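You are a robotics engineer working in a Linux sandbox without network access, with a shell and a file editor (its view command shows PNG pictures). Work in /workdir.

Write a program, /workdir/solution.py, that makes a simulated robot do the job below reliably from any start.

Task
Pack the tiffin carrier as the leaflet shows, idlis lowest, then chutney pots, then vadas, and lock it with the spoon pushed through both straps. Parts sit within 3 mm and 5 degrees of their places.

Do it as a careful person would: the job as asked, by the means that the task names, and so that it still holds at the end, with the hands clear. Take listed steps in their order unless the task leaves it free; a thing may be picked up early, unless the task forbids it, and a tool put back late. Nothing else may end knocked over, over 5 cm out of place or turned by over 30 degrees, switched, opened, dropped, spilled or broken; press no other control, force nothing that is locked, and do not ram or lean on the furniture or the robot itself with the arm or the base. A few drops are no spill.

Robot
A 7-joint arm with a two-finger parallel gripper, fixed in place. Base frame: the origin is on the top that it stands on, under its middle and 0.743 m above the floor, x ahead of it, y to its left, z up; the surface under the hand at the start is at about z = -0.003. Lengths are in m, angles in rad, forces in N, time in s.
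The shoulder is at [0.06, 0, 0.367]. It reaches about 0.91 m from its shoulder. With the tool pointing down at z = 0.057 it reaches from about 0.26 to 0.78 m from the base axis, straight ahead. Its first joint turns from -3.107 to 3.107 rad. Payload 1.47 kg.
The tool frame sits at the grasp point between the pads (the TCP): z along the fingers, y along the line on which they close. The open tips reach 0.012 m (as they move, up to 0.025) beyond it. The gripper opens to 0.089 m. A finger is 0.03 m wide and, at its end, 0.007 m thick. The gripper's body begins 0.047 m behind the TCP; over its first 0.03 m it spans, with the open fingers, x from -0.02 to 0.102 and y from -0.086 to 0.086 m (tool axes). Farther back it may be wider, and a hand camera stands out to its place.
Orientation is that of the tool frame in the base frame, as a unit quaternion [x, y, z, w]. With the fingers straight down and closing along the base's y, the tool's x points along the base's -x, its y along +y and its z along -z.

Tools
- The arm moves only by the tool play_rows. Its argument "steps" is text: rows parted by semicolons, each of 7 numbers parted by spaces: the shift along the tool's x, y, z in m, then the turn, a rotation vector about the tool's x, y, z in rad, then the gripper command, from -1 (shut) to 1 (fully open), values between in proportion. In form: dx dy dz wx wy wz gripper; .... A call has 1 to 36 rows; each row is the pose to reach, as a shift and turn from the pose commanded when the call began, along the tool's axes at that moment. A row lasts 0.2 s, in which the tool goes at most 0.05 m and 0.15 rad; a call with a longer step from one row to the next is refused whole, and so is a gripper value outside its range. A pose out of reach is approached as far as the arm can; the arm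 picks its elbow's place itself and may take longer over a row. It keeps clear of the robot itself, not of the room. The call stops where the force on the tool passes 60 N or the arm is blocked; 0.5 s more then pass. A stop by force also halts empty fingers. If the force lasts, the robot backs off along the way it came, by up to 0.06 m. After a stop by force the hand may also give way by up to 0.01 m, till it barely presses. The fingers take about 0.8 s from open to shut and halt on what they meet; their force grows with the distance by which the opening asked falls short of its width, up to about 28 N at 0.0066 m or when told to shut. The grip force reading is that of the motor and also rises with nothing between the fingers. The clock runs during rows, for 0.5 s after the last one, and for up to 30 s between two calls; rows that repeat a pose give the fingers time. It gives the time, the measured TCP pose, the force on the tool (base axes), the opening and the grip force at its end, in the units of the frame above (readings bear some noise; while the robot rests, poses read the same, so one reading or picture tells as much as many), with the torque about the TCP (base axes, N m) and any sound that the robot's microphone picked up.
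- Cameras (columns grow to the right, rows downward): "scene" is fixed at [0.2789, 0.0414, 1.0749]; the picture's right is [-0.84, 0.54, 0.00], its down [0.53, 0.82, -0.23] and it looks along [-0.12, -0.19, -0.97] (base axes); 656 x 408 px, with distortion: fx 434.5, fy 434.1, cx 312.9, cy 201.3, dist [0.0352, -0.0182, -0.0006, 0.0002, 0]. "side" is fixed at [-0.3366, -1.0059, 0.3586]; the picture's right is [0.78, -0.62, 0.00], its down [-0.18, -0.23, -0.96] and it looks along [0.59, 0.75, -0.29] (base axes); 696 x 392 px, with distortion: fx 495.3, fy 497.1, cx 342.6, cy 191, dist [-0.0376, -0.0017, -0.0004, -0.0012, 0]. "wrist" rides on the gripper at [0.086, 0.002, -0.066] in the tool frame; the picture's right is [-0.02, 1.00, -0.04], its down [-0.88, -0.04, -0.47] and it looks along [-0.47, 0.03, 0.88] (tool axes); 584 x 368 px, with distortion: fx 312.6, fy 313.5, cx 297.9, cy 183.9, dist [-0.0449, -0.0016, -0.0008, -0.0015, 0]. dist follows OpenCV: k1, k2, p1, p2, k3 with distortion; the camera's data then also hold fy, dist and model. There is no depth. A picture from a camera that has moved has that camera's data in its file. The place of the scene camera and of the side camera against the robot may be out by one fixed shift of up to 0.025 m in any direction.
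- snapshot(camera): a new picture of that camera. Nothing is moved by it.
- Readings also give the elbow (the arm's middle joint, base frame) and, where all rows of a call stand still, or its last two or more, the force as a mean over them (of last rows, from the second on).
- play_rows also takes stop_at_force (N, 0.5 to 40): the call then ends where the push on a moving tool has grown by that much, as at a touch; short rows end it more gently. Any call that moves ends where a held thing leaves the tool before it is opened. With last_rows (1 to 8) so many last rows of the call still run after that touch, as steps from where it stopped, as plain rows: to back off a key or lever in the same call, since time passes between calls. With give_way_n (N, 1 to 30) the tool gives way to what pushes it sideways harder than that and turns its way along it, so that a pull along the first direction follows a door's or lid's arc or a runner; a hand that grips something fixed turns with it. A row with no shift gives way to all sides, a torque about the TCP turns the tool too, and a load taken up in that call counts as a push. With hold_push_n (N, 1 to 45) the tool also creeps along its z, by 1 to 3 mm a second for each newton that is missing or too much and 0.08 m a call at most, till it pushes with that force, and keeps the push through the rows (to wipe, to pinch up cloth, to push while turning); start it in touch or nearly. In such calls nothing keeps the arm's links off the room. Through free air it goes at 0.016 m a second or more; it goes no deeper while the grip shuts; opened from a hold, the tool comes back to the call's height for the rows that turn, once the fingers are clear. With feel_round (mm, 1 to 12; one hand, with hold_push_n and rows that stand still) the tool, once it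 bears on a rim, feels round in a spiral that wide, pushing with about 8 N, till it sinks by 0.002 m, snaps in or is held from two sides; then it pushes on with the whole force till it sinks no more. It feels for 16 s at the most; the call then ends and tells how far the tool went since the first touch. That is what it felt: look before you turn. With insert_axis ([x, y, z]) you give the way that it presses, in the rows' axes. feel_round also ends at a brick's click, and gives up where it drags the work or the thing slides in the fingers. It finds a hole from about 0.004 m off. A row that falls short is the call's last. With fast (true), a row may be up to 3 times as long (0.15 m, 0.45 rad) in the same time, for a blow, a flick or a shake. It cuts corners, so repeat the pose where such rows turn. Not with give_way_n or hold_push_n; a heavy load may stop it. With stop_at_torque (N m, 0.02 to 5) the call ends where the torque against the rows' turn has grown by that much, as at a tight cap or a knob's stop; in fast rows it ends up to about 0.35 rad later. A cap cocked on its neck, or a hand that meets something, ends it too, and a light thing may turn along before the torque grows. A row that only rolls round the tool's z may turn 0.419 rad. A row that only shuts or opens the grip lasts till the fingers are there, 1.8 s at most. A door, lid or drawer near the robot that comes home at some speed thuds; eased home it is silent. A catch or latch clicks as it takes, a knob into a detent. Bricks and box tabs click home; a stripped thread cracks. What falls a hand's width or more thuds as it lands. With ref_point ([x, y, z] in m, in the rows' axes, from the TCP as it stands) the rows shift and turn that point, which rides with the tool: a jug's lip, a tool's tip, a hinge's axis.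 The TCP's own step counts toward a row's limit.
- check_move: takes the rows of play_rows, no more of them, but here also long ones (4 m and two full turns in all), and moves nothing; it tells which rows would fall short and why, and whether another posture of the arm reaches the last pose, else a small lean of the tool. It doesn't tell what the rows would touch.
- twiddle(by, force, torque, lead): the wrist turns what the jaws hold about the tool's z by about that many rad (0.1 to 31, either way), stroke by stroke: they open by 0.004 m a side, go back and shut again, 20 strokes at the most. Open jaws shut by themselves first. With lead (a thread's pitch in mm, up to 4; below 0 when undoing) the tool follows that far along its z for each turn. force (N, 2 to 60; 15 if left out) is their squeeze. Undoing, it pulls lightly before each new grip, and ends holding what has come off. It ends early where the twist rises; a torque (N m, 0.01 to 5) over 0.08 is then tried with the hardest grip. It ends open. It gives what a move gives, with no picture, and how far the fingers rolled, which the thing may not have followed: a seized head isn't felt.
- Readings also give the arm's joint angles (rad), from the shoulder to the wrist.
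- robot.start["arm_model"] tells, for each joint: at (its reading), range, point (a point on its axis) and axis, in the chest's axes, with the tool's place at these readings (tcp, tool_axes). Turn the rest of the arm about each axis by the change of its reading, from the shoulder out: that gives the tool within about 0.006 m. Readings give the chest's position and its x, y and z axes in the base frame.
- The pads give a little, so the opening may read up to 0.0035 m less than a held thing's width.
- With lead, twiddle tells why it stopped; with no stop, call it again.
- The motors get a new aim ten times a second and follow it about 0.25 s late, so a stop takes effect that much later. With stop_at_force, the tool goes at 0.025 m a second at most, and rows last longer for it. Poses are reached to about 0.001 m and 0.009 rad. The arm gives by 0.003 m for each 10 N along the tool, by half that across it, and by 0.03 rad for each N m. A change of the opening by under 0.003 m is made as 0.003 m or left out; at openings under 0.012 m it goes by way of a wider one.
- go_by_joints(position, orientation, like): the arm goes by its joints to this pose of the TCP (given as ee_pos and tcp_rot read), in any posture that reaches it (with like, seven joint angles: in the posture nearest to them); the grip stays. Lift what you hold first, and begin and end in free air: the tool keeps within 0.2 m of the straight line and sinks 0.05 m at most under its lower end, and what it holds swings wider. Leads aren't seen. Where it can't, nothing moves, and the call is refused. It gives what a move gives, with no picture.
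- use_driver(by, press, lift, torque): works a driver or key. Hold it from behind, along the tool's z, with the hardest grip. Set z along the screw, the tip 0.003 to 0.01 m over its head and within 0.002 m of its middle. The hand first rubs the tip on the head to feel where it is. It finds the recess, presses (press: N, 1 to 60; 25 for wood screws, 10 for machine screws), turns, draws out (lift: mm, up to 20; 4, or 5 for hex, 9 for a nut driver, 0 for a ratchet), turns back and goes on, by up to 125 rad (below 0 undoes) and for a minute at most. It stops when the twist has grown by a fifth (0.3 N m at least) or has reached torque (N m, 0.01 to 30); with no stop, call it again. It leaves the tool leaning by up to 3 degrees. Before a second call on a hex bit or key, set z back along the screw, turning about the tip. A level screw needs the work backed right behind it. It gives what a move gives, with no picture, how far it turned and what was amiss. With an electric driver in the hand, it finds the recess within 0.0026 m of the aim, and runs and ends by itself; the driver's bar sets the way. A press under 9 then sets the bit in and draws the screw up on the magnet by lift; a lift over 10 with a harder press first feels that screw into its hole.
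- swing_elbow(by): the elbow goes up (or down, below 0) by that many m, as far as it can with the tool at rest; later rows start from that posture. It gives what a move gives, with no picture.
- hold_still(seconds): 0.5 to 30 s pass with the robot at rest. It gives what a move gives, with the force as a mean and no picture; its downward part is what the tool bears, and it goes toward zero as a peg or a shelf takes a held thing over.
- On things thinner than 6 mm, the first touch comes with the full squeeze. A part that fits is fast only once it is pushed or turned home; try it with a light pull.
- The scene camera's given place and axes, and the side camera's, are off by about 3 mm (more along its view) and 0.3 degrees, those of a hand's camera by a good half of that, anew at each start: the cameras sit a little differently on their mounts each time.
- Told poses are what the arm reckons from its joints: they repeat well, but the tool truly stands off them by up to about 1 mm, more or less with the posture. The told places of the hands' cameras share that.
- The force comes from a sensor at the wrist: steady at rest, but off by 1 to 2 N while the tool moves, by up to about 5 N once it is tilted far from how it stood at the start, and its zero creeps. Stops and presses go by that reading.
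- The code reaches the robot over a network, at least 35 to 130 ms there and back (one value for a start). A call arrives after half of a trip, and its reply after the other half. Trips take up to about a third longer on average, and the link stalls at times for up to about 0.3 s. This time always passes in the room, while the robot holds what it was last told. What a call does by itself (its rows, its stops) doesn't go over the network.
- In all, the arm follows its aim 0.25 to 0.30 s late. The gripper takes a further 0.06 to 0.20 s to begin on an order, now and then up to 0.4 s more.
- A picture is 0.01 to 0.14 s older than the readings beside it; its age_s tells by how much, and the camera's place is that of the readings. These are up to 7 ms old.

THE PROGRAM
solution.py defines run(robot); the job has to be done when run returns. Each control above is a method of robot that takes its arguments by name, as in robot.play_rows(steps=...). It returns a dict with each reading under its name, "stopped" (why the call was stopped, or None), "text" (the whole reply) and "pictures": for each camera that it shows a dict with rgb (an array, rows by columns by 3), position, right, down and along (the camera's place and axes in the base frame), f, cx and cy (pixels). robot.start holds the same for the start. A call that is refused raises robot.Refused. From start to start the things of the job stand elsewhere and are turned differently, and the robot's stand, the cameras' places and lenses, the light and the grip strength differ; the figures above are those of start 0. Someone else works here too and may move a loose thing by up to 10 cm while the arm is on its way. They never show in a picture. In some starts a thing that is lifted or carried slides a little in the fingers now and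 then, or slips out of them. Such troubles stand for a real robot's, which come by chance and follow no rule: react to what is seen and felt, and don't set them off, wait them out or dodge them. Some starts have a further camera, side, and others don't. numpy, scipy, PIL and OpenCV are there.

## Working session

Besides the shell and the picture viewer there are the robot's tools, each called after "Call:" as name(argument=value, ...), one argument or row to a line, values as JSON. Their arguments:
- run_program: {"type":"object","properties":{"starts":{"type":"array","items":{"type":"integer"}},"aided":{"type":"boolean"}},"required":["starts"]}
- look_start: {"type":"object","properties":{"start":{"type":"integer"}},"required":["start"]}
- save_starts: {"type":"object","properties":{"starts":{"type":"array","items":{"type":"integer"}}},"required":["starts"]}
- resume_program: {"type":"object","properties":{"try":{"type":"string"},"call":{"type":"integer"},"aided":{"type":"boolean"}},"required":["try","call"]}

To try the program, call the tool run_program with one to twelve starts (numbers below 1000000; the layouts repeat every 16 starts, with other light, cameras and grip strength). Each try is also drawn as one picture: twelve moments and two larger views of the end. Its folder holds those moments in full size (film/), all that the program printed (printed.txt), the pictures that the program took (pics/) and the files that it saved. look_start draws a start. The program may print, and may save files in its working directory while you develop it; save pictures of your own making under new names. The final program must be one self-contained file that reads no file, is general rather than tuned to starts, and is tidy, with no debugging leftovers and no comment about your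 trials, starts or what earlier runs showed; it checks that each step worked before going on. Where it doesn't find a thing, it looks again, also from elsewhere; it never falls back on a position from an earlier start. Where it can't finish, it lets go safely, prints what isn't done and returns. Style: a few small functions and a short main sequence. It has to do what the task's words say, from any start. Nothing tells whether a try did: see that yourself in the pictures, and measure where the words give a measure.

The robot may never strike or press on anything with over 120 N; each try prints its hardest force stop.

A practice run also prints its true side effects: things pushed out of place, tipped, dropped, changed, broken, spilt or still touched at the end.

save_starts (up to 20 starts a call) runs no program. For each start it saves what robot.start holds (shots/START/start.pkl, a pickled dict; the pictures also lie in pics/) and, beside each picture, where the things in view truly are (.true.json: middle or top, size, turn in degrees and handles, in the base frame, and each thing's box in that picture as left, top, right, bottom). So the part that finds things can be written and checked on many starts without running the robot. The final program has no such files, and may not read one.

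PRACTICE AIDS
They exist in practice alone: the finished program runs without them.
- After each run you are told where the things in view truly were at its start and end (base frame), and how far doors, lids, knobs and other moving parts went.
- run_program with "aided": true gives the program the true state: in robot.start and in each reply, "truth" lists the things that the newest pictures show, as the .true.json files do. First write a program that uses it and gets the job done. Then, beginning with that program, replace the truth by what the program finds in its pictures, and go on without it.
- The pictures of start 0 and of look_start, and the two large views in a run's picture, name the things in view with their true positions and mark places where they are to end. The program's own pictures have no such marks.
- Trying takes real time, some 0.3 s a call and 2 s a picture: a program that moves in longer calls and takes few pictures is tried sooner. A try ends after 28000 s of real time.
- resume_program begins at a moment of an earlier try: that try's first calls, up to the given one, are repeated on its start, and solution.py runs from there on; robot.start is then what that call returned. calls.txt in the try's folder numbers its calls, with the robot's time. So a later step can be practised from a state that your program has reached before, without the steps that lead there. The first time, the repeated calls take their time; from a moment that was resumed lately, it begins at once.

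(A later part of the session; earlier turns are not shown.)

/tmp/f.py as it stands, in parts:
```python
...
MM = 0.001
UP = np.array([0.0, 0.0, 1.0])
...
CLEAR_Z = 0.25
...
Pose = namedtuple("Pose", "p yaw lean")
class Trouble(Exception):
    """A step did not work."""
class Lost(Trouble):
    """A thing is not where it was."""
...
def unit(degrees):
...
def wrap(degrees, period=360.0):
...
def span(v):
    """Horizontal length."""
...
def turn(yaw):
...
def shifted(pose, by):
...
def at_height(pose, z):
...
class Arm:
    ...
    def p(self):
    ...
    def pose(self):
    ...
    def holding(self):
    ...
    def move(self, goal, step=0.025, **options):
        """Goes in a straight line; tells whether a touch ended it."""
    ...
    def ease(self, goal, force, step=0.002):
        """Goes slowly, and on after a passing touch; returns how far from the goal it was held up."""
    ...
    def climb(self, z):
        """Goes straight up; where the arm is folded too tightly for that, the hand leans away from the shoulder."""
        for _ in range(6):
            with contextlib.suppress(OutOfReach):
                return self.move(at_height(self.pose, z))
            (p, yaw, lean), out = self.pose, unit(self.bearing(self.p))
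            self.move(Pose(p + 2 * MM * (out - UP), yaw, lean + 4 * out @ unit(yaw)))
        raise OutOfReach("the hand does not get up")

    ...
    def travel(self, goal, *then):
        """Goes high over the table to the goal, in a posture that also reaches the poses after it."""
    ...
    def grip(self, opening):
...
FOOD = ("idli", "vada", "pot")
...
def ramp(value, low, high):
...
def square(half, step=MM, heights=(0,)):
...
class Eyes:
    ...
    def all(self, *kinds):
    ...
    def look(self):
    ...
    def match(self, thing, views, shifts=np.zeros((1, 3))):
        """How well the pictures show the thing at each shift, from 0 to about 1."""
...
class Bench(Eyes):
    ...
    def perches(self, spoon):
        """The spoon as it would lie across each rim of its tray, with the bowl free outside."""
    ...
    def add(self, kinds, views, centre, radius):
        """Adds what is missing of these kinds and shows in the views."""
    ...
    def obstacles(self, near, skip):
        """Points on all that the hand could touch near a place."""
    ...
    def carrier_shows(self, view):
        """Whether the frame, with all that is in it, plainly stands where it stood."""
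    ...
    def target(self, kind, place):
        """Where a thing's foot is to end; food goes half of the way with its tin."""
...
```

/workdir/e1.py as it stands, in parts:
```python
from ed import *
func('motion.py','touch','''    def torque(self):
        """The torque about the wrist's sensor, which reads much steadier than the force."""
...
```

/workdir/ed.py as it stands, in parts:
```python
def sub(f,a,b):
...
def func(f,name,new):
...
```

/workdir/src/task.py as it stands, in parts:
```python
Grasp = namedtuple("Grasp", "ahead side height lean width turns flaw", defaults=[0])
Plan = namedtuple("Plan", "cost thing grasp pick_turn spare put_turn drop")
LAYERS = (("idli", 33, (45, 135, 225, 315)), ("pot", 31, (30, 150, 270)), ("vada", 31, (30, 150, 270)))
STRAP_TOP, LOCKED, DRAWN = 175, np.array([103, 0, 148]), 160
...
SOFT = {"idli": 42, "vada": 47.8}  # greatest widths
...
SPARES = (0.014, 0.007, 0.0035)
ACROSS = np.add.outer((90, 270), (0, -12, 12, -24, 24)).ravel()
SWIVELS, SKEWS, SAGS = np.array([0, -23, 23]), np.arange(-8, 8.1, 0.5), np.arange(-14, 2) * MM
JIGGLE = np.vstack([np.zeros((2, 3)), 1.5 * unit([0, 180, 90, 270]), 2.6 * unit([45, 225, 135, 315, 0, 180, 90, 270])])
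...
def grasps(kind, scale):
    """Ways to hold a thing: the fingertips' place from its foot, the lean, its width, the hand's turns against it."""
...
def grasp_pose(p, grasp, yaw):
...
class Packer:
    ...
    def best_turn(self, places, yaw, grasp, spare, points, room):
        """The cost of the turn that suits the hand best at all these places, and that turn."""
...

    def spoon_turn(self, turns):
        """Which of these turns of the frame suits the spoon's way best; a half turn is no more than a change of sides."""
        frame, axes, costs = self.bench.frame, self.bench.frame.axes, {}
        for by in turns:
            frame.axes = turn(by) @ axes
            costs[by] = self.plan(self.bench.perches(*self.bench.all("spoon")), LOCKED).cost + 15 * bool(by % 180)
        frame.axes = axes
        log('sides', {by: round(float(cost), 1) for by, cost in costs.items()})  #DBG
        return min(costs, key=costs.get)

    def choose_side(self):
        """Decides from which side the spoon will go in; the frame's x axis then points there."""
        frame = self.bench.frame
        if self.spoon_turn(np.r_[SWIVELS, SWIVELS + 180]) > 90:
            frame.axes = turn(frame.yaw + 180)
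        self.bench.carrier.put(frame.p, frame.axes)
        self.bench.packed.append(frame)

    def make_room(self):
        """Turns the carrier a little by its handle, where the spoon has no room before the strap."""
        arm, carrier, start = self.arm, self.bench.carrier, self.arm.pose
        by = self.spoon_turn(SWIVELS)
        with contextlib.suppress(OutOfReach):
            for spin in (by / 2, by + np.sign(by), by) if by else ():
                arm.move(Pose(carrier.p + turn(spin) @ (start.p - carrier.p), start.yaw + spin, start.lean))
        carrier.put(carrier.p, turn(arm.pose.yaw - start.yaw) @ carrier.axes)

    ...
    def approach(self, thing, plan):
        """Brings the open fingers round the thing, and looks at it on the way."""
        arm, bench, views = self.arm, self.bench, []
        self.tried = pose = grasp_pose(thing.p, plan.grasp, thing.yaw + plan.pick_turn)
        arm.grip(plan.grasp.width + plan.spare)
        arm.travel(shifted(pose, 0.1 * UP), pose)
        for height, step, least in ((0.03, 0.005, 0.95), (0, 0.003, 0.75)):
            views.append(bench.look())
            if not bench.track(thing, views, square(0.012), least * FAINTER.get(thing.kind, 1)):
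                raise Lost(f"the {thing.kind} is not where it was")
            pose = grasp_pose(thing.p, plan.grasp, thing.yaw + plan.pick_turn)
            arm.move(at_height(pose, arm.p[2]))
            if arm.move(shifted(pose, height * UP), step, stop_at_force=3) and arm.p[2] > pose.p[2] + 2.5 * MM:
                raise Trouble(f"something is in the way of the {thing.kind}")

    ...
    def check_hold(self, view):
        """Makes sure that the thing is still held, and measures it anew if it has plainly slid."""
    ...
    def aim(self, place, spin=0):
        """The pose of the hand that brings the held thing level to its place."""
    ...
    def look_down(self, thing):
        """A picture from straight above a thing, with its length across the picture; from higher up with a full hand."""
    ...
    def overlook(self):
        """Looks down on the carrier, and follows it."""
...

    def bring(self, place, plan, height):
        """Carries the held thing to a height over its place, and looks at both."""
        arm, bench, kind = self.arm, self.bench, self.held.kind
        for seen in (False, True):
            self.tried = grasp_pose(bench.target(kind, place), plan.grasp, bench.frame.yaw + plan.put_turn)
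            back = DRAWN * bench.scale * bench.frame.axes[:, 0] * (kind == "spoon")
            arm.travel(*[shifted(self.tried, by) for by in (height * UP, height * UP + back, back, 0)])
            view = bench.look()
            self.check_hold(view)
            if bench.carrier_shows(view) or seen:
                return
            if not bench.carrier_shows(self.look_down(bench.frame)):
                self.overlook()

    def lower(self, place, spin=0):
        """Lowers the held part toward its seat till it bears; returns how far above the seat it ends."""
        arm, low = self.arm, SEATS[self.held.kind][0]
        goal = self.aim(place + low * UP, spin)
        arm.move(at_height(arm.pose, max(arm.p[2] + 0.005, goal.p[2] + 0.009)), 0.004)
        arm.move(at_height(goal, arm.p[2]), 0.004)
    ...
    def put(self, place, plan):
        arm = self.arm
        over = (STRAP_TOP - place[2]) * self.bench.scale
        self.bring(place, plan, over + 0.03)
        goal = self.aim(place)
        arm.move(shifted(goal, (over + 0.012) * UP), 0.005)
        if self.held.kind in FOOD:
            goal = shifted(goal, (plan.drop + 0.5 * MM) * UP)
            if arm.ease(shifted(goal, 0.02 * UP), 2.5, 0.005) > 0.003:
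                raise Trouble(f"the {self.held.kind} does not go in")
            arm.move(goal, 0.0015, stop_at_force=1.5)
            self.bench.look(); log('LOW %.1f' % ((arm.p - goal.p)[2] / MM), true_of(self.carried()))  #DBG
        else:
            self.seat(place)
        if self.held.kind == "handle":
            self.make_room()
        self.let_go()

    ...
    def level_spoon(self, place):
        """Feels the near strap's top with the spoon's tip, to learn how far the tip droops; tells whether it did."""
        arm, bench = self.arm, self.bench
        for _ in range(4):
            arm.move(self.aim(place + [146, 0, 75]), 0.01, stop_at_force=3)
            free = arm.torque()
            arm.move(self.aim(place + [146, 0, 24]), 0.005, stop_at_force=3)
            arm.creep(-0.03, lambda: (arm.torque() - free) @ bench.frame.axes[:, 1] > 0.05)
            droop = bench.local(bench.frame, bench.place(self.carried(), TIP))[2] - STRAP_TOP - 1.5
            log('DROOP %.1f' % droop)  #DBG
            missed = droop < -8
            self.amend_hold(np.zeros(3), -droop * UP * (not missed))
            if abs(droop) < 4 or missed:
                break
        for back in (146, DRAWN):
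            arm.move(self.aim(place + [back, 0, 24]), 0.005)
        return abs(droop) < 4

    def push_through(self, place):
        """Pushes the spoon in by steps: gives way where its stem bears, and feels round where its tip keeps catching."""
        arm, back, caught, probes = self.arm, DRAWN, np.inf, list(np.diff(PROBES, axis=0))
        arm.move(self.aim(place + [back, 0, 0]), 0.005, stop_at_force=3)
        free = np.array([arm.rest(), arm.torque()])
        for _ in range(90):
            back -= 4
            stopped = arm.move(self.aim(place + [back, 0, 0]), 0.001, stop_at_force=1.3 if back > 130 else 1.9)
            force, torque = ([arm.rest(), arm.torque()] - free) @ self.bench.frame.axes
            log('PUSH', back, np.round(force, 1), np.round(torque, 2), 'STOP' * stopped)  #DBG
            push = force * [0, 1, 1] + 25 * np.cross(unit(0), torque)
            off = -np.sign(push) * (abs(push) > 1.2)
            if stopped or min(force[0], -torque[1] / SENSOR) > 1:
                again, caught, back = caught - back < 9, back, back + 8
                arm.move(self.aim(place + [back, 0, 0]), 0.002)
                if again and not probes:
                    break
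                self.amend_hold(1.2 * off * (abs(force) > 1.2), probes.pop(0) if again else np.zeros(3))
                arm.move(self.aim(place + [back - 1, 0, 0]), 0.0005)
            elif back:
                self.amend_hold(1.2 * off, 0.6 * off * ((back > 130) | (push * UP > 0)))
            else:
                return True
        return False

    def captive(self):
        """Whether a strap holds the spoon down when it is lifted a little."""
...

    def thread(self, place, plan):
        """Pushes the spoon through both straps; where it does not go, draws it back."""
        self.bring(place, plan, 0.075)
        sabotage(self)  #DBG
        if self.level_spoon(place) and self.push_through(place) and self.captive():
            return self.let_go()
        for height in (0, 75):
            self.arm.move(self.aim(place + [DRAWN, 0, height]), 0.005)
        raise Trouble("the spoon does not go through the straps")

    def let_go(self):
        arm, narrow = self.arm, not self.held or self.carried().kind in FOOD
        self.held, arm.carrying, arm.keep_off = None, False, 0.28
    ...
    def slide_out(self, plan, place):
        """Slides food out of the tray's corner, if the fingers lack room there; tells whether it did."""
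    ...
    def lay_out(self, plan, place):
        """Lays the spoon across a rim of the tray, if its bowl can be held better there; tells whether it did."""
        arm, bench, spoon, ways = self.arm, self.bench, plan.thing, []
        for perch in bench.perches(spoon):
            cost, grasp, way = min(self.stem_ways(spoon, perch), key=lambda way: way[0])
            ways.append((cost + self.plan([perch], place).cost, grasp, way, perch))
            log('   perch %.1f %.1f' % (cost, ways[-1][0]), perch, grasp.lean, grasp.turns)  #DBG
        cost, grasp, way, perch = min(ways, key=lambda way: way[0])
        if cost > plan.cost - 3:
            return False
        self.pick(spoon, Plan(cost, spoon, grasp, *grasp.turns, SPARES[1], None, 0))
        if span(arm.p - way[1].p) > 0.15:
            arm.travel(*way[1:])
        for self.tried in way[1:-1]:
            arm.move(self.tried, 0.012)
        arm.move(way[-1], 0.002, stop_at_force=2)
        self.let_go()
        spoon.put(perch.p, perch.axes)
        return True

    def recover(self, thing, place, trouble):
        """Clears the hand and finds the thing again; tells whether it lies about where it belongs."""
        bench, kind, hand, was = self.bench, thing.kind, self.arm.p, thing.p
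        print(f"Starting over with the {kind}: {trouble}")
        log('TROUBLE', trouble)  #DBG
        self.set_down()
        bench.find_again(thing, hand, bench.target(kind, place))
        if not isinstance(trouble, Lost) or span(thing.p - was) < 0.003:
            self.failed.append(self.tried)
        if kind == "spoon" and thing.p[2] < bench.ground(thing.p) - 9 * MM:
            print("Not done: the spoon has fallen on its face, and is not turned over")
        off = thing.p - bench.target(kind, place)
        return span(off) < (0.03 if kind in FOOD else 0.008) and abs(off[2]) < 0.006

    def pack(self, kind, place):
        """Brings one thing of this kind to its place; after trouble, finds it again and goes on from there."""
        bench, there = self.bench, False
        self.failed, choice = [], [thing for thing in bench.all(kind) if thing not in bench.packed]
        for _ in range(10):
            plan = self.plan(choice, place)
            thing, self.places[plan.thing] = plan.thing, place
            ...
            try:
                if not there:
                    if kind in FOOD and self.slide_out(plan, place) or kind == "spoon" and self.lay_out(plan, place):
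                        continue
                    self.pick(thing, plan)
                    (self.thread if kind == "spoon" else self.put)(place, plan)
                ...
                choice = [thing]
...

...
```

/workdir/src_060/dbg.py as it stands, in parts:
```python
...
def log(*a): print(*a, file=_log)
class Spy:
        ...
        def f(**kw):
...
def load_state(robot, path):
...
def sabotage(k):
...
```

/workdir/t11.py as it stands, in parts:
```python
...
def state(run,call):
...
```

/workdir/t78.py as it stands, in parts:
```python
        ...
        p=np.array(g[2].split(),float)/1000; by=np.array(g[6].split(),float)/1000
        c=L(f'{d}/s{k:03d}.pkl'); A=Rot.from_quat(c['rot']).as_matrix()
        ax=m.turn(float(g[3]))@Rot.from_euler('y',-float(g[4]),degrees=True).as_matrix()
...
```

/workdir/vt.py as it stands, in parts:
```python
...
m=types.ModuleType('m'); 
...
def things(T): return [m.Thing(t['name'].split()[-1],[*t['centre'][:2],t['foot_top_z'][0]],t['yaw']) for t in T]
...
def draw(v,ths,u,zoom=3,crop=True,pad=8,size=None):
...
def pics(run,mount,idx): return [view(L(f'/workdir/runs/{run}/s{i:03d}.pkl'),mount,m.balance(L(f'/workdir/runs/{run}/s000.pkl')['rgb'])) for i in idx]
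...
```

```bash
cd /workdir && cat > /tmp/e.py <<'E'
from ed import *
sub('task.py','"cost thing grasp pick_turn spare put_turn drop")','"cost thing grasp turn spare drop")')
sub('task.py','SWIVELS, SKEWS, SAGS = np.array([0, -23, 23]),','SWIVELS, SKEWS, SAGS = (0, -25, 25, -45, 45, -70, 70),')
func('task.py','plan','''
    def way_in(self, thing, place):
        """The points that a thing passes last on the way to its place, and the obstacles there."""
        backs = np.linspace(0, DRAWN, 6 if thing.kind == "spoon" else 1)
        way = np.array([self.bench.target(thing.kind, place + back * unit(0)) for back in backs])
        return way, np.vstack([self.bench.obstacles(p, thing) for p in way])

    def plan(self, things, place):
        """Which of these like things to take, and how; food at the edge of reach goes first, while the tin has room."""
        bench, kind, puts = self.bench, things[0].kind, []
        way, points = self.way_in(things[0], place)
        for grasp in grasps(kind, bench.scale):
            for drop in (0, 0.006, 0.01, 0.013, 0.0155, 0.018) if kind in SOFT else (0,):
                cost, _ = self.best_turn(way + drop * UP, bench.frame.yaw, grasp, 0.004, points, 2 * MM)
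                puts.append((cost + 400 * drop + abs(grasp.lean) / 10 + grasp.flaw, grasp, drop))
                if cost < 2:
                    break
        best, farthest = Plan(np.inf, *[None] * 5), max(things, key=lambda thing: span(thing.p - self.arm.shoulder))
        for thing in [farthest] if kind in FOOD and span(farthest.p - self.arm.shoulder) > 0.72 else things:
            points = bench.obstacles(thing.p, thing)
            for (put_cost, grasp, drop), spare in itertools.product(sorted(puts, key=lambda p: p[0]), SPARES):
                if put_cost + 300 * (0.014 - spare) < best.cost:
                    cost, by = self.best_turn([thing.p], thing.yaw, grasp, spare, points, 3 * MM)
                    plan = Plan(cost + put_cost + 300 * (0.014 - spare), thing, grasp, by, spare, drop)
                    best = min(best, plan, key=lambda p: p.cost)
        return best
''')
func('task.py','spoon_turn','''
    def spoon_turn(self, turns):
        """Which of these turns of the carrier suits the spoon best; a half turn is no more than a change of sides."""
        bench, carrier, axes, best = self.bench, self.bench.carrier, self.bench.carrier.axes, (np.inf, 0)
        for by in turns:
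            bother = abs(wrap(by, 180)) / 2
            if bother < best[0]:
                carrier.put(carrier.p, turn(by) @ axes)
                best = min(best, (self.plan(bench.perches(*bench.all("spoon")), LOCKED).cost + bother, by))
                log('side', by, '%.1f' % best[0])  #DBG
        carrier.put(carrier.p, axes)
        return best[1]
''')
func('task.py','choose_side','''
    def choose_side(self):
        """Decides from which side the spoon will go in; the frame's x axis then points there."""
        frame, carrier = self.bench.frame, self.bench.carrier
        carrier.put(frame.p, frame.axes)
        self.bench.packed.append(frame)
        if self.spoon_turn(np.add.outer(SWIVELS, (0, 180)).ravel()) > 90:
            carrier.put(frame.p, turn(frame.yaw + 180))
''')
func('task.py','make_room','')
sub('task.py','thing.yaw + plan.pick_turn)\n        arm.grip(plan.grasp.width + plan.spare)\n        arm.travel(shifted','thing.yaw + plan.turn)\n        arm.grip(plan.grasp.width + plan.spare)\n        arm.travel(shifted')
sub('task.py','            pose = grasp_pose(thing.p, plan.grasp, thing.yaw + plan.pick_turn)','            pose = grasp_pose(thing.p, plan.grasp, thing.yaw + plan.turn)')
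func('task.py','bring','''
    def bring(self, place, plan, height):
        """Carries the held thing to a height over its place, and looks at both."""
        arm, bench = self.arm, self.bench
        for seen in (False, True):
            way, points = self.way_in(self.held, place)
            cost, by = self.best_turn(way + plan.drop * UP, bench.frame.yaw, plan.grasp, 0.004, points, 2 * MM)
            log('   bring c%.1f' % cost, by)  #DBG
            if cost > 1.5 * plan.cost + 20:
                raise Lost("the carrier has been moved to where the hand lacks room")
            self.tried, back = grasp_pose(way[0], plan.grasp, bench.frame.yaw + by), way[-1] - way[0]
            arm.travel(*[shifted(self.tried, off) for off in (height * UP, height * UP + back, back, 0)])
            view = bench.look()
            self.check_hold(view)
            if bench.carrier_shows(view) or seen:
                return
            if not bench.carrier_shows(self.look_down(bench.frame)):
                self.overlook()
''')
sub('task.py','''        if self.held.kind == "handle":
            self.make_room()
''','')
sub('task.py','''        for back in (146, DRAWN):
            arm.move(self.aim(place + [back, 0, 24]), 0.005)
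        return abs(droop) < 4
''','''        way = ([146, 0, 24], [DRAWN, 0, 24], [DRAWN, 0, 0])
        return abs(droop) < 4 and all(arm.ease(self.aim(place + off), 3, 0.005) < 0.003 for off in way)
''')
sub('task.py','''to learn how far the tip droops; tells whether it did."""''','''to learn its droop; tells whether the tip then gets to the slot."""''')
sub('task.py','''        arm.move(self.aim(place + [back, 0, 0]), 0.005, stop_at_force=3)
        free = np.array''','''        free = np.array''')
sub('task.py','back, back + 8\n','back, min(back + 8, DRAWN)\n')
func('task.py','thread','''
    def thread(self, place, plan):
        """Pushes the spoon through both straps; where it does not go, draws it back."""
        self.bring(place, plan, 0.075)
        sabotage(self)  #DBG
        if not self.level_spoon(place):
            raise Trouble("the spoon does not get to the strap")
        if not (self.push_through(place) and self.captive()):
            self.arm.move(self.aim(place + [DRAWN, 0, 0]), 0.005)
            raise Trouble("the spoon does not go through the straps")
        self.let_go()
''')
func('task.py','shove','''
    def take_hold(self, thing):
        """Grips a seated part again; tells whether it is held."""
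        arm, plan = self.arm, self.plan([thing], self.places[thing])
        self.tried = pose = grasp_pose(thing.p, plan.grasp, thing.yaw + plan.turn)
        arm.grip(plan.grasp.width + plan.spare)
        arm.travel(at_height(pose, CLEAR_Z), pose)
        if arm.ease(pose, 2, 0.005) > 0.003:
            return False
        arm.grip(0.0)
        return arm.holding()

    def shove(self, thing, by):
        """Moves a seated part along in the fingers."""
        log('NUDGE shove', thing.kind, np.round(by / MM, 1))  #DBG
        if self.take_hold(thing):
            self.arm.move(shifted(self.tried, by + MM * UP), 0.0007)
        self.let_go()

    def make_room(self):
        """Turns the carrier by its handle, where the spoon lacks room before the strap; tells whether it tried."""
        arm, carrier, by = self.arm, self.bench.carrier, self.spoon_turn(SWIVELS)
        if not by:
            return False
        if self.take_hold(*self.bench.all("handle")):
            start = arm.pose
            with contextlib.suppress(OutOfReach):
                for spin in [*range(0, by, 13 * np.sign(by))[1:], by + np.sign(by), by]:
                    arm.move(Pose(carrier.p + turn(spin) @ (start.p - carrier.p), start.yaw + spin, start.lean))
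            carrier.put(carrier.p, turn(arm.pose.yaw - start.yaw) @ carrier.axes)
        self.failed.append(self.tried)
        self.let_go()
        self.overlook()
        return True
''')
sub('task.py','SPARES[1], None, 0))','SPARES[1], 0))')
sub('task.py','''                    if kind in FOOD and self.slide_out(plan, place) or kind == "spoon" and self.lay_out(plan, place):
                        continue
''','''                    if self.prepare(plan, place):
                        continue
''')
sub('task.py','''    def recover(self''','''    def prepare(self, plan, place):
        """Makes a thing easier to take or to put in, where that is needed; tells whether anything was moved."""
        if plan.thing.kind == "spoon":
            return self.make_room() or self.lay_out(plan, place)
        return plan.thing.kind in FOOD and self.slide_out(plan, place)

    def recover(self''')
sub('motion.py','return self.move(at_height(self.pose, z))','return self.move(at_height(self.pose, z), 0.006)')
E
PYTHONPATH=. python3 /tmp/e.py; grep -n "pick_turn\|put_turn" src/task.py; ./mkfinal /tmp/f.py && python3 lint.py /tmp/f.py; sed -i 's/if l.startswith(.DROOP.)/if l.startswith("side "): out.append("s%s:%s"%tuple(l.split()[1:]))\n        if l.startswith("DROOP")/' sp
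```

```text
undefined set()
once ['run']
attrs never read set()
long fit 29
lines 1567 wide [(1290, 127)]
```

```bash
cd /workdir && cat > /tmp/e.py <<'E'
from ed import *
sub('task.py','''"""Feels the near strap's top with the spoon's tip, to learn its droop; tells whether the tip then gets to the slot."""''','''"""Learns the droop of the spoon's tip by feeling the near strap's top; tells whether it then gets to the slot."""''')
E
PYTHONPATH=. python3 /tmp/e.py; ./mkfinal /tmp/f.py && python3 lint.py /tmp/f.py; cat > src/exp.py <<'E'
def run(robot):
    k = load_state(robot, '060_start195/state1103.pkl'); b = k.bench
    b.carrier.p, b.carrier.axes = b.frame.p, b.frame.axes
    k.pack('handle', 152 * UP)
    real, n = k.make_room, []
    k.make_room = lambda: n.append(1) or len(n) > 2 and real()
    k.pack('spoon', LOCKED)
E
./mk task.py exp.py dbg.py
```

```text
undefined set()
once ['run']
attrs never read set()
long fit 29
lines 1567 wide []
```

Call:
resume_program(
  try="060_start195",
  call=1103,
  aided=true,
)

```text
start 195: the program ran to its end; ended at 2085 s after 364 calls; force stops 0; side effects: none; picture: runs/062_start195/film.png
truly, at the start (base frame, m): tiffin frame middle [0.252, 0.01, 0.089], turned -177.0 degrees; tiffin tin middle [0.202, 0.277, 0.023], turned -176.0 degrees; tiffin tin middle [0.343, 0.218, 0.023], turned -96.0 degrees; tiffin tin middle [0.399, 0.353, 0.023], turned 114.0 degrees; tiffin lid middle [0.259, 0.411, 0.014], turned 38.0 degrees; idli middle [0.413, -0.008, 0.005], turned 9.0 degrees; idli middle [0.234, -0.149, 0.01], turned 138.0 degrees; idli middle [0.363, -0.292, 0.01], turned 51.0 degrees; idli middle [0.215, -0.262, 0.01], turned -126.0 degrees; chutney pot middle [0.313,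 -0.175, 0.015], turned 50.0 degrees; chutney pot middle [0.359, -0.356, 0.015], turned 65.0 degrees; chutney pot middle [0.208, -0.326, 0.015], turned 43.0 degrees; vada middle [0.373, -0.197, 0.01], turned 177.0 degrees; vada middle [0.284, -0.266, 0.01], turned 169.0 degrees; vada middle [0.275, -0.329, 0.01], turned 3.0 degrees; tiffin handle middle [0.0, -0.292, 0.021], turned -104.0 degrees
truly, at the end (base frame, m): tiffin frame middle [0.31, -0.003, 0.089], turned -135.0 degrees; tiffin tin middle [0.311, -0.002, 0.11], turned 98.0 degrees; tiffin tin middle [0.31, -0.002, 0.067], turned -63.0 degrees; tiffin tin middle [0.31, -0.002, 0.024], turned 98.0 degrees; tiffin lid middle [0.313, -0.001, 0.144], turned 34.0 degrees; tiffin handle middle [0.312, -0.002, 0.185], turned 46.0 degrees; tiffin spoon middle [0.329, 0.015, 0.164], turned 44.0 degrees; tiffin carrier leaflet middle [0.579, 0.009, 0.127], turned -94.0 degrees; tiffin tray middle [0.301, 0.315, 0.0], turned -113.0 degrees
Starting over with the spoon: the spoon does not get to the strap
```

```bash
cd /workdir && ./sp 062; grep -E "^(side|RESULT|CAPT|   bring|PLAN)" runs/062_start195/log.txt | cut -c1-130;  grep -o " F \[[^]]*\]" runs/062_start195/log.txt | tr -d '[],F' | awk '{f=sqrt($1*$1+$2*$2+$3*$3); if(f>m)m=f} END{print "max force",m}'; python3 t81.py 062; ./fin 062
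```

```text
195: P467.0 P418.7 d8.8 d8.3 d9.4 d11.2 ! P418.7 s0:418.7 s-25:241.8 s25:103.5 s-45:69.9 s45:22.6 P0.1 s0:0.1 d1.1 144y+2 60z+2 [-1.7 1.3] [-0.3 -0.3]
PLAN handle[  -0.2 -290.5   -5. ] y75.7 t0.0 s0.48 c1.5 [  0.0036   0.       0.0313 -15.       0.0151] [0.    0.014 0.   ]
   bring c0.0 180
RESULT handle seen [-2.6  0.5 -0. ] 2.7 TRUE [ 0.   0.  -0.2] 0.2 tilt0
PLAN spoon[ 123.8 -310.3   -1. ] y-87.7 t0.0 s0.44 c467.0 [-0.0027  0.      0.0109 33.      0.0367] [0.     0.0035 0.    ]
PLAN spoon[ 251.5 -423.1   -2.4] y-95.0 t3.0 s0.33 c418.7 [-0.0027  0.      0.0109 33.      0.0367] [180.      0.014   0.   ]
   bring c399.4 180
   bring c399.4 180
PLAN spoon[ 249.8 -425.    -1.4] y-95.4 t3.1 s0.35 c418.7 [-0.0027  0.      0.0109 33.      0.0367] [180.      0.014   0.   ]
side 0 418.7
side -25 241.8
side 25 103.5
side -45 69.9
side 45 22.6
PLAN spoon[ 249.8 -425.    -1.4] y-95.4 t3.1 s0.35 c0.1 [-0.      0.      0.0021  0.      0.0367] [180.      0.014   0.   ]
side 0 0.1
   bring c0.0 180
CAPTIVE True [-0.2  0.   3.6]
RESULT spoon seen [-1.7  1.3 -1.5] 2.6 
RESULT spoon seen [-0.3 -0.3 -1.5] 1.6 
max force 3.75898
062_start195 | #174 spoon [ 0 -1 45]
195: t1.0 i- i- i- i- t1.1 p- p- p- t1.6 v- v- v- l3.6 h2.3
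```

```bash
cd /workdir && W=150 ./lg 060_start195 1045 1103 | grep -E "^(track|RESULT|seat|shows|LOST|NUDGE)|snap"; W=150 ./lg 062_start195 1 400 | grep -E "^(track (frame|handle)|RESULT|seat|shows|LOST|NUDGE)"; for r in 051 054 056 060; do ./fin $r | awk '{printf "%s %s %s | ",$1,$(NF-5),$(NF-1)}'; echo; done
```

```text
 #1051 snap s098
track frame[309.8 -0. -5.] y0.0 s0.39 by [-0. -0. -0.] ERR [-1.2 -0. -0.] dyaw0.0 was0.39 +13
track frame[310.1 -0.2 -5.] y0.1 s0.28 by [0.3 -0.2 0.] ERR [-0.9 -0.2 -0.] dyaw0.1 was0.27 +0
track tin[309.9 -0.3 85.6] y-129.4 s0.45 by [-0.2 0.1 0.] ERR [-1.1 -0.3 0.6] was0.44 +0
track vada[338.5 16.5 92.1] y-25.1 s0.69 by [-0.2 0.1 -0.] ERR [-1.5 -0.5 0.1] was0.68 +0
track vada[281.4 15.9 92.1] y0.3 s0.69 by [-0.2 0.1 -0.] ERR [-1.6 -0.1 0.1] was0.68 +0
track vada[309.6 -33.4 92.1] y139.9 s0.68 by [-0.5 0.2 -0.] ERR [-1.4 -0.4 0.1] was0.65 +0
RESULT vada seen [-0.4 0.3 -0.] 0.5 TRUE [0. 0.5 -0.2] 0.5
 #1058 snap s099
track lid[258.2 409.9 -1.] y0.0 s0.38 by [-0.2 0.3 -0.] ERR [-0.8 -1.1 1.] was0.33 +0
 #1062 snap s100
track lid[257.9 409.9 -1.] y0.0 s0.37 by [-0.3 -0.1 -0.] ERR [-1.1 -1.1 1.] was0.34 +0
 #1072 snap s101
track lid[309.8 -0.1 213.6] y-59.9 t0.5 s0.47 by [-0.5 -0.2 -1.] ERR [-2.2 -0.1 -0.4] was0.34 +0
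shows 0.25 ERR [-0.9 -0.2 -0.] dyaw0.1
seat 3.4 [0.9 -0.5 0.5]
 #1082 snap s102
track lid[309. -0.2 145.4] y-59.9 t0.5 s0.48 by [-0.5 -0.1 -1.5] ERR [-3. -0.2 -0.6] was0.18 +0
seat 4.8 [0.4 -0.6 -0.1]
seat 0.3 [0.2 -0.5 1.5]
 #1103 snap s103
track frame[313.2 -0.2 -5.] y0.1 s0.26 by [3. 0. 0.] ERR [2.2 -0.2 -0.] dyaw0.1 was0.23 +14
track frame[313.3 -0. -5.] y0.1 s0.21 by [0.2 0.2 -0.] ERR [2.3 -0. -0.] dyaw0.1 was0.22 +0
track tin[312.3 -0.7 85.6] y-129.3 s0.25 by [-0.7 -0.4 0.] ERR [0.3 -0.7 0.6] was0.24 +0
track lid[312.5 -0.6 128.7] y-50.0 s0.47 by [1. -0.1 -0.] ERR [-0.5 -0.6 -0.3] was0.32 +0
RESULT lid seen [-0.8 -0.5 -0.] 1.0 TRUE [2. 0. 0.1] 2.0
track handle[-0.2 -292.2 -5.] y75.8 s0.53 by [0. -1.6 -0.] ERR [-0.2 -0.2 -0.] dyaw-0.2 was0.45 +0
track handle[-0.1 -292.1 -5.] y75.8 s0.49 by [0.1 0.1 -0.] ERR [-0.1 -0.1 -0.] dyaw-0.2 was0.48 +0
shows 0.25 ERR [2.3 -0. -0.] dyaw0.1
seat 24.8 [0.5 -0.6 1.3]
seat 24.9 [0.5 -0.6 1.4]
seat 25.1 [0.4 -0.5 1.3]
seat 1.0 [0.5 -0.6 -0.]
track frame[313.1 -0.4 -5.] y-0.4 s0.31 by [-0.2 -0.4 -0.] ERR [2.1 -0.4 -0.] dyaw-0.4 was0.29 +15
track handle[310.5 0.1 158.9] y-179.5 s0.53 by [-0.8 -0.2 -0.] ERR [-0.5 0.1 -0.1] dyaw-0.5 was0.51 +0
RESULT handle seen [-2.6 0.5 -0.] 2.7 TRUE [0. 0. -0.2] 0.2
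shows 0.02 ERR [2.1 -0.4 -0.] dyaw-0.4
shows 0.37 ERR [2.1 -0.4 -0.] dyaw-0.4
shows 0.03 ERR [2.1 -0.4 -0.] dyaw-0.4
track frame[312.8 -1.5 -5.] y44.5 s0.28 by [-0.3 -1.1 -0.] ERR [2.8 1.5 -0.] dyaw-0.5 was0.18 +16
shows 0.20 ERR [2.8 1.5 -0.] dyaw-0.5
track frame[313.1 -1.3 -5.] y44.5 s0.29 by [0.3 0.2 0.] ERR [3.1 1.7 -0.] dyaw-0.5 was0.28 +16
RESULT spoon seen [-1.7 1.3 -1.5] 2.6 
NUDGE spoon [1.7 -1.3 0.]
track frame[312.9 -1.4 -5.] y44.4 s0.26 by [-0.1 -0.1 0.] ERR [2.9 1.6 -0.] dyaw-0.6 was0.27 +16
RESULT spoon seen [-0.3 -0.3 -1.5] 1.6 
108: t1.0 l2.0 | 122: t2.2 l0.8 | 123: t1.5 l1.4 | 124: t1.4 l0.0 | 126: t1.3 l0.2 | 127: t1.6 l0.5 | 128: t1.0 l2.1 | 129: t1.0 l1.4 | 130: t0.3 l1.4 | 131: t2.1 l2.2 | 132: t1.4 l1.7 | 133: t1.4 l1.1 | 
134: t0.1 l1.4 | 135: t1.3 l1.3 | 136: t1.0 l0.2 | 137: t1.4 l1.3 | 141: t1.5 l1.1 | 144: t1.4 l0.5 | 145: t0.3 l1.0 | 146: t1.4 l1.4 | 147: t1.6 l1.0 | 148: t1.4 l1.5 | 149: t1.0 l0.5 | 163: t2.1 l2.0 | 
138: t0.2 l0.8 | 139: t0.5 l1.6 | 140: t1.0 l1.4 | 142: t1.6 l2.2 | 143: t1.2 l2.1 | 153: t1.0 l1.4 | 160: t0.3 l1.1 | 161: t0.3 l1.0 | 162: t1.0 l1.0 | 165: t0.3 l1.5 | 176: t1.0 l0.5 | 179: t2.1 l2.2 | 
150: t1.4 l1.4 | 151: t2.2 l1.6 | 152: t1.4 l1.3 | 154: t1.4 l1.4 | 155: t1.1 l1.0 | 164: t1.0 l1.1 | 177: t1.4 l0.1 | 181: t1.4 l2.3 | 192: t1.0 l1.1 | 195: t1.6 l2.2 | 211: t0.7 l1.0 | 
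```

```bash
cd /workdir && cat > t82.py <<'E'
from t11 import *
run='060_start195'; k=103
c=L(f'/workdir/runs/{run}/s{k:03d}.pkl'); b=state(run,1103); v=pics(run,b.mount,[k])[0]; f=b.frame; f.p=np.array([.3101,-.0002,f.p[2]])
D=np.array([[x,0,0] for x in np.arange(-4,5.1,.5)])/1000
print(np.round(b.match(f,[v],D)*100))
a=draw(v,[f],b,size=900,pad=15); cv2.imwrite('/tmp/a.png',a)
E
python3 t82.py; cat > t83.py <<'E'
import glob,re,sys,numpy as np
R={}
for d in sorted(glob.glob('runs/05[146]*')+glob.glob('runs/060*')):
    E=[];kinds=[];e=None
    for l in open(d+'/log.txt'):
        g=re.match(r'track frame.*ERR \[(.*?)\]',l)
        if g: e=np.array(g[1].split(),float)[:2]
        if l.startswith('RESULT'): E.append(e); kinds.append(l.split()[1])
    E=np.array(E); dev=np.linalg.norm(E-np.median(E,0),axis=1)
    bad=[(k,round(x,1)) for k,x in zip(kinds,dev) if x>1.5]
    if bad: print(d[5:],*['%s%.1f'%b for b in bad])
E
python3 t83.py
```

```text
[17. 19. 19. 16. 13.  8. 14. 22. 32. 28. 19. 12.  9. 15. 23. 21. 16. 11. 11.]
060_start195 lid3.4 handle3.2
```

```bash
cd /workdir && cat > t84.py <<'E'
from t11 import *
D=m.square(.004,.0005); pen=.08*m.ramp(m.span(D),0,.007); far=m.span(D)>.002; M=[]
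for d in sorted(glob.glob('/workdir/runs/05[46]*')+glob.glob('/workdir/runs/060*'))[int(sys.argv[1])::2]:
    run=d.split('/')[-1]; Ls=open(d+'/log.txt').read().split('\n'); n=0
    for i,l in enumerate(Ls):
        if ' snap ' in l: k=int(l.split()[-1][1:])
        if l.startswith('PLAN'): kind=l.split()[1].split('[')[0]; n=0
        g=re.match(r'track frame\[(.*?)\] y(\S+) .* \+0$',l)
        if not g or k<13: continue
        n+=1
        if n>1 or kind in('idli','pot'): continue
        c=L(f'{d}/s{k:03d}.pkl'); b=state(run,c['call']); v=pics(run,b.mount,[k])[0]; f=b.frame; f.p=np.array(g[1].split(),float)/1000
        S=[]
        for by in (-2,-1,0,1,2): f.axes=m.turn(float(g[2])+by); S.append(b.match(f,[v],D)-pen-abs(by)/100)
        S=np.max(S,0); M.append(S[~far].max()-S[far].max())
        if M[-1]<.05: print(run,k,kind,'%.2f'%M[-1],flush=True)
print(len(M),np.percentile(M,[0,1,5,50]))
E
(python3 t84.py 0 & python3 t84.py 1; wait)
```

```text
054_start136 64 tin 0.05
054_start136 88 lid 0.04
054_start148 13 tin 0.04
056_start161 13 tin 0.05Traceback (most recent call last):
  File "/workdir/t84.py", line 12, in <module>
    c=L(f'{d}/s{k:03d}.pkl'); b=state(run,c['call']); v=pics(run,b.mount,[k])[0]; f=b.frame; f.p=np.array(g[1].split(),float)/1000
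                                ~~~~~^^^^^^^^^^^^^^^
  File "/workdir/t11.py", line 3, in state
    f=max((int(re.search(r'state(\d+)',f)[1]),f) for f in glob.glob(f'/workdir/runs/{run}/state*.pkl') if int(re.search(r"state(\d+)",f)[1])<=max(call,60))[1]
      ~~~^^^^^^^^^^^^^^^^^^^^^^^^^^^^^^^^^^^^^^^^^^^^^^^^^^^^^^^^^^^^^^^^^^^^^^^^^^^^^^^^^^^^^^^^^^^^^^^^^^^^^^^^^^^^^^^^^^^^^^^^^^^^^^^^^^^^^^^^^^^^^^^^^^
ValueError: max() iterable argument is empty
Traceback (most recent call last):
  File "/workdir/t84.py", line 12, in <module>
    c=L(f'{d}/s{k:03d}.pkl'); b=state(run,c['call']); v=pics(run,b.mount,[k])[0]; f=b.frame; f.p=np.array(g[1].split(),float)/1000
                                ~~~~~^^^^^^^^^^^^^^^
  File "/workdir/t11.py", line 3, in state
    f=max((int(re.search(r'state(\d+)',f)[1]),f) for f in glob.glob(f'/workdir/runs/{run}/state*.pkl') if int(re.search(r"state(\d+)",f)[1])<=max(call,60))[1]
      ~~~^^^^^^^^^^^^^^^^^^^^^^^^^^^^^^^^^^^^^^^^^^^^^^^^^^^^^^^^^^^^^^^^^^^^^^^^^^^^^^^^^^^^^^^^^^^^^^^^^^^^^^^^^^^^^^^^^^^^^^^^^^^^^^^^^^^^^^^^^^^^^^^^^^
ValueError: max() iterable argument is empty
```

```bash
cd /workdir && ls && wc -l src/*.py && grep -n "square(0.002" src/*.py
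```

```text
__pycache__
ba.py
bad
e1.py
e2.py
e3.py
e4.py
e5.py
ed.py
ex
fcal.py
fd
fe
fin
fm
fr
head.py
last.py
lg
lib0.py
lint.py
mk
mkfinal
mont.py
nd
nu
pics
pm.py
prof.py
rs
runs
sh1
shots
sl
solution.py
sp
sq
sq2
sq3
src
src_019
src_027
src_036
src_040
src_045
src_046
src_048
src_050
src_053
src_056
src_060
st
start0
t1.py
t10.py
t11.py
t12.py
t13.py
t14.py
t15.py
t16.py
t17.py
t18.py
t2.py
t20.py
t21.py
t22.py
t23.py
t24.py
t25.py
t26.py
t27.py
t28.py
t29.py
t3.py
t30.py
t31.py
t32.py
t33.py
t34.py
t35.py
t36.py
t37.py
t38.py
t39.py
t4.py
t40.py
t41.py
t42.py
t43.py
t44.py
t45.py
t46.py
t47.py
t48.py
t49.py
t5.py
t50.py
t51.py
t52.py
t53.py
t54.py
t55.py
t56.py
t57.py
t58.py
t59.py
t6.py
t60.py
t61.py
t62.py
t63.py
t64.py
t65.py
t66.py
t67.py
t68.py
t69.py
t7.py
t70.py
t71.py
t72.py
t73.py
t74.py
t75.py
t76.py
t77.py
t78.py
t79.py
t8.py
t80.py
t81.py
t82.py
t83.py
t84.py
t9.py
tl
tt
v
ve
vt.py
  134 src/aided1.py
  200 src/bench.py
   67 src/dbg.py
    7 src/exp.py
  354 src/motion.py
  113 src/shapes.py
  627 src/task.py
  304 src/vision.py
 1806 total
src/bench.py:154:            self.track(self.frame, views, square(0.002, MM / 2), 0.65, spins=np.arange(-2, 2.1, 0.5))
src/bench.py:192:                shifts = square(0.002, MM, np.arange(-4, 5, 2) * MM)
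src/task.py:231:        elif bench.track(thing, [view], square(0.002, MM, SAGS), 0.5, *swings) and thing.kind == "tin":
```

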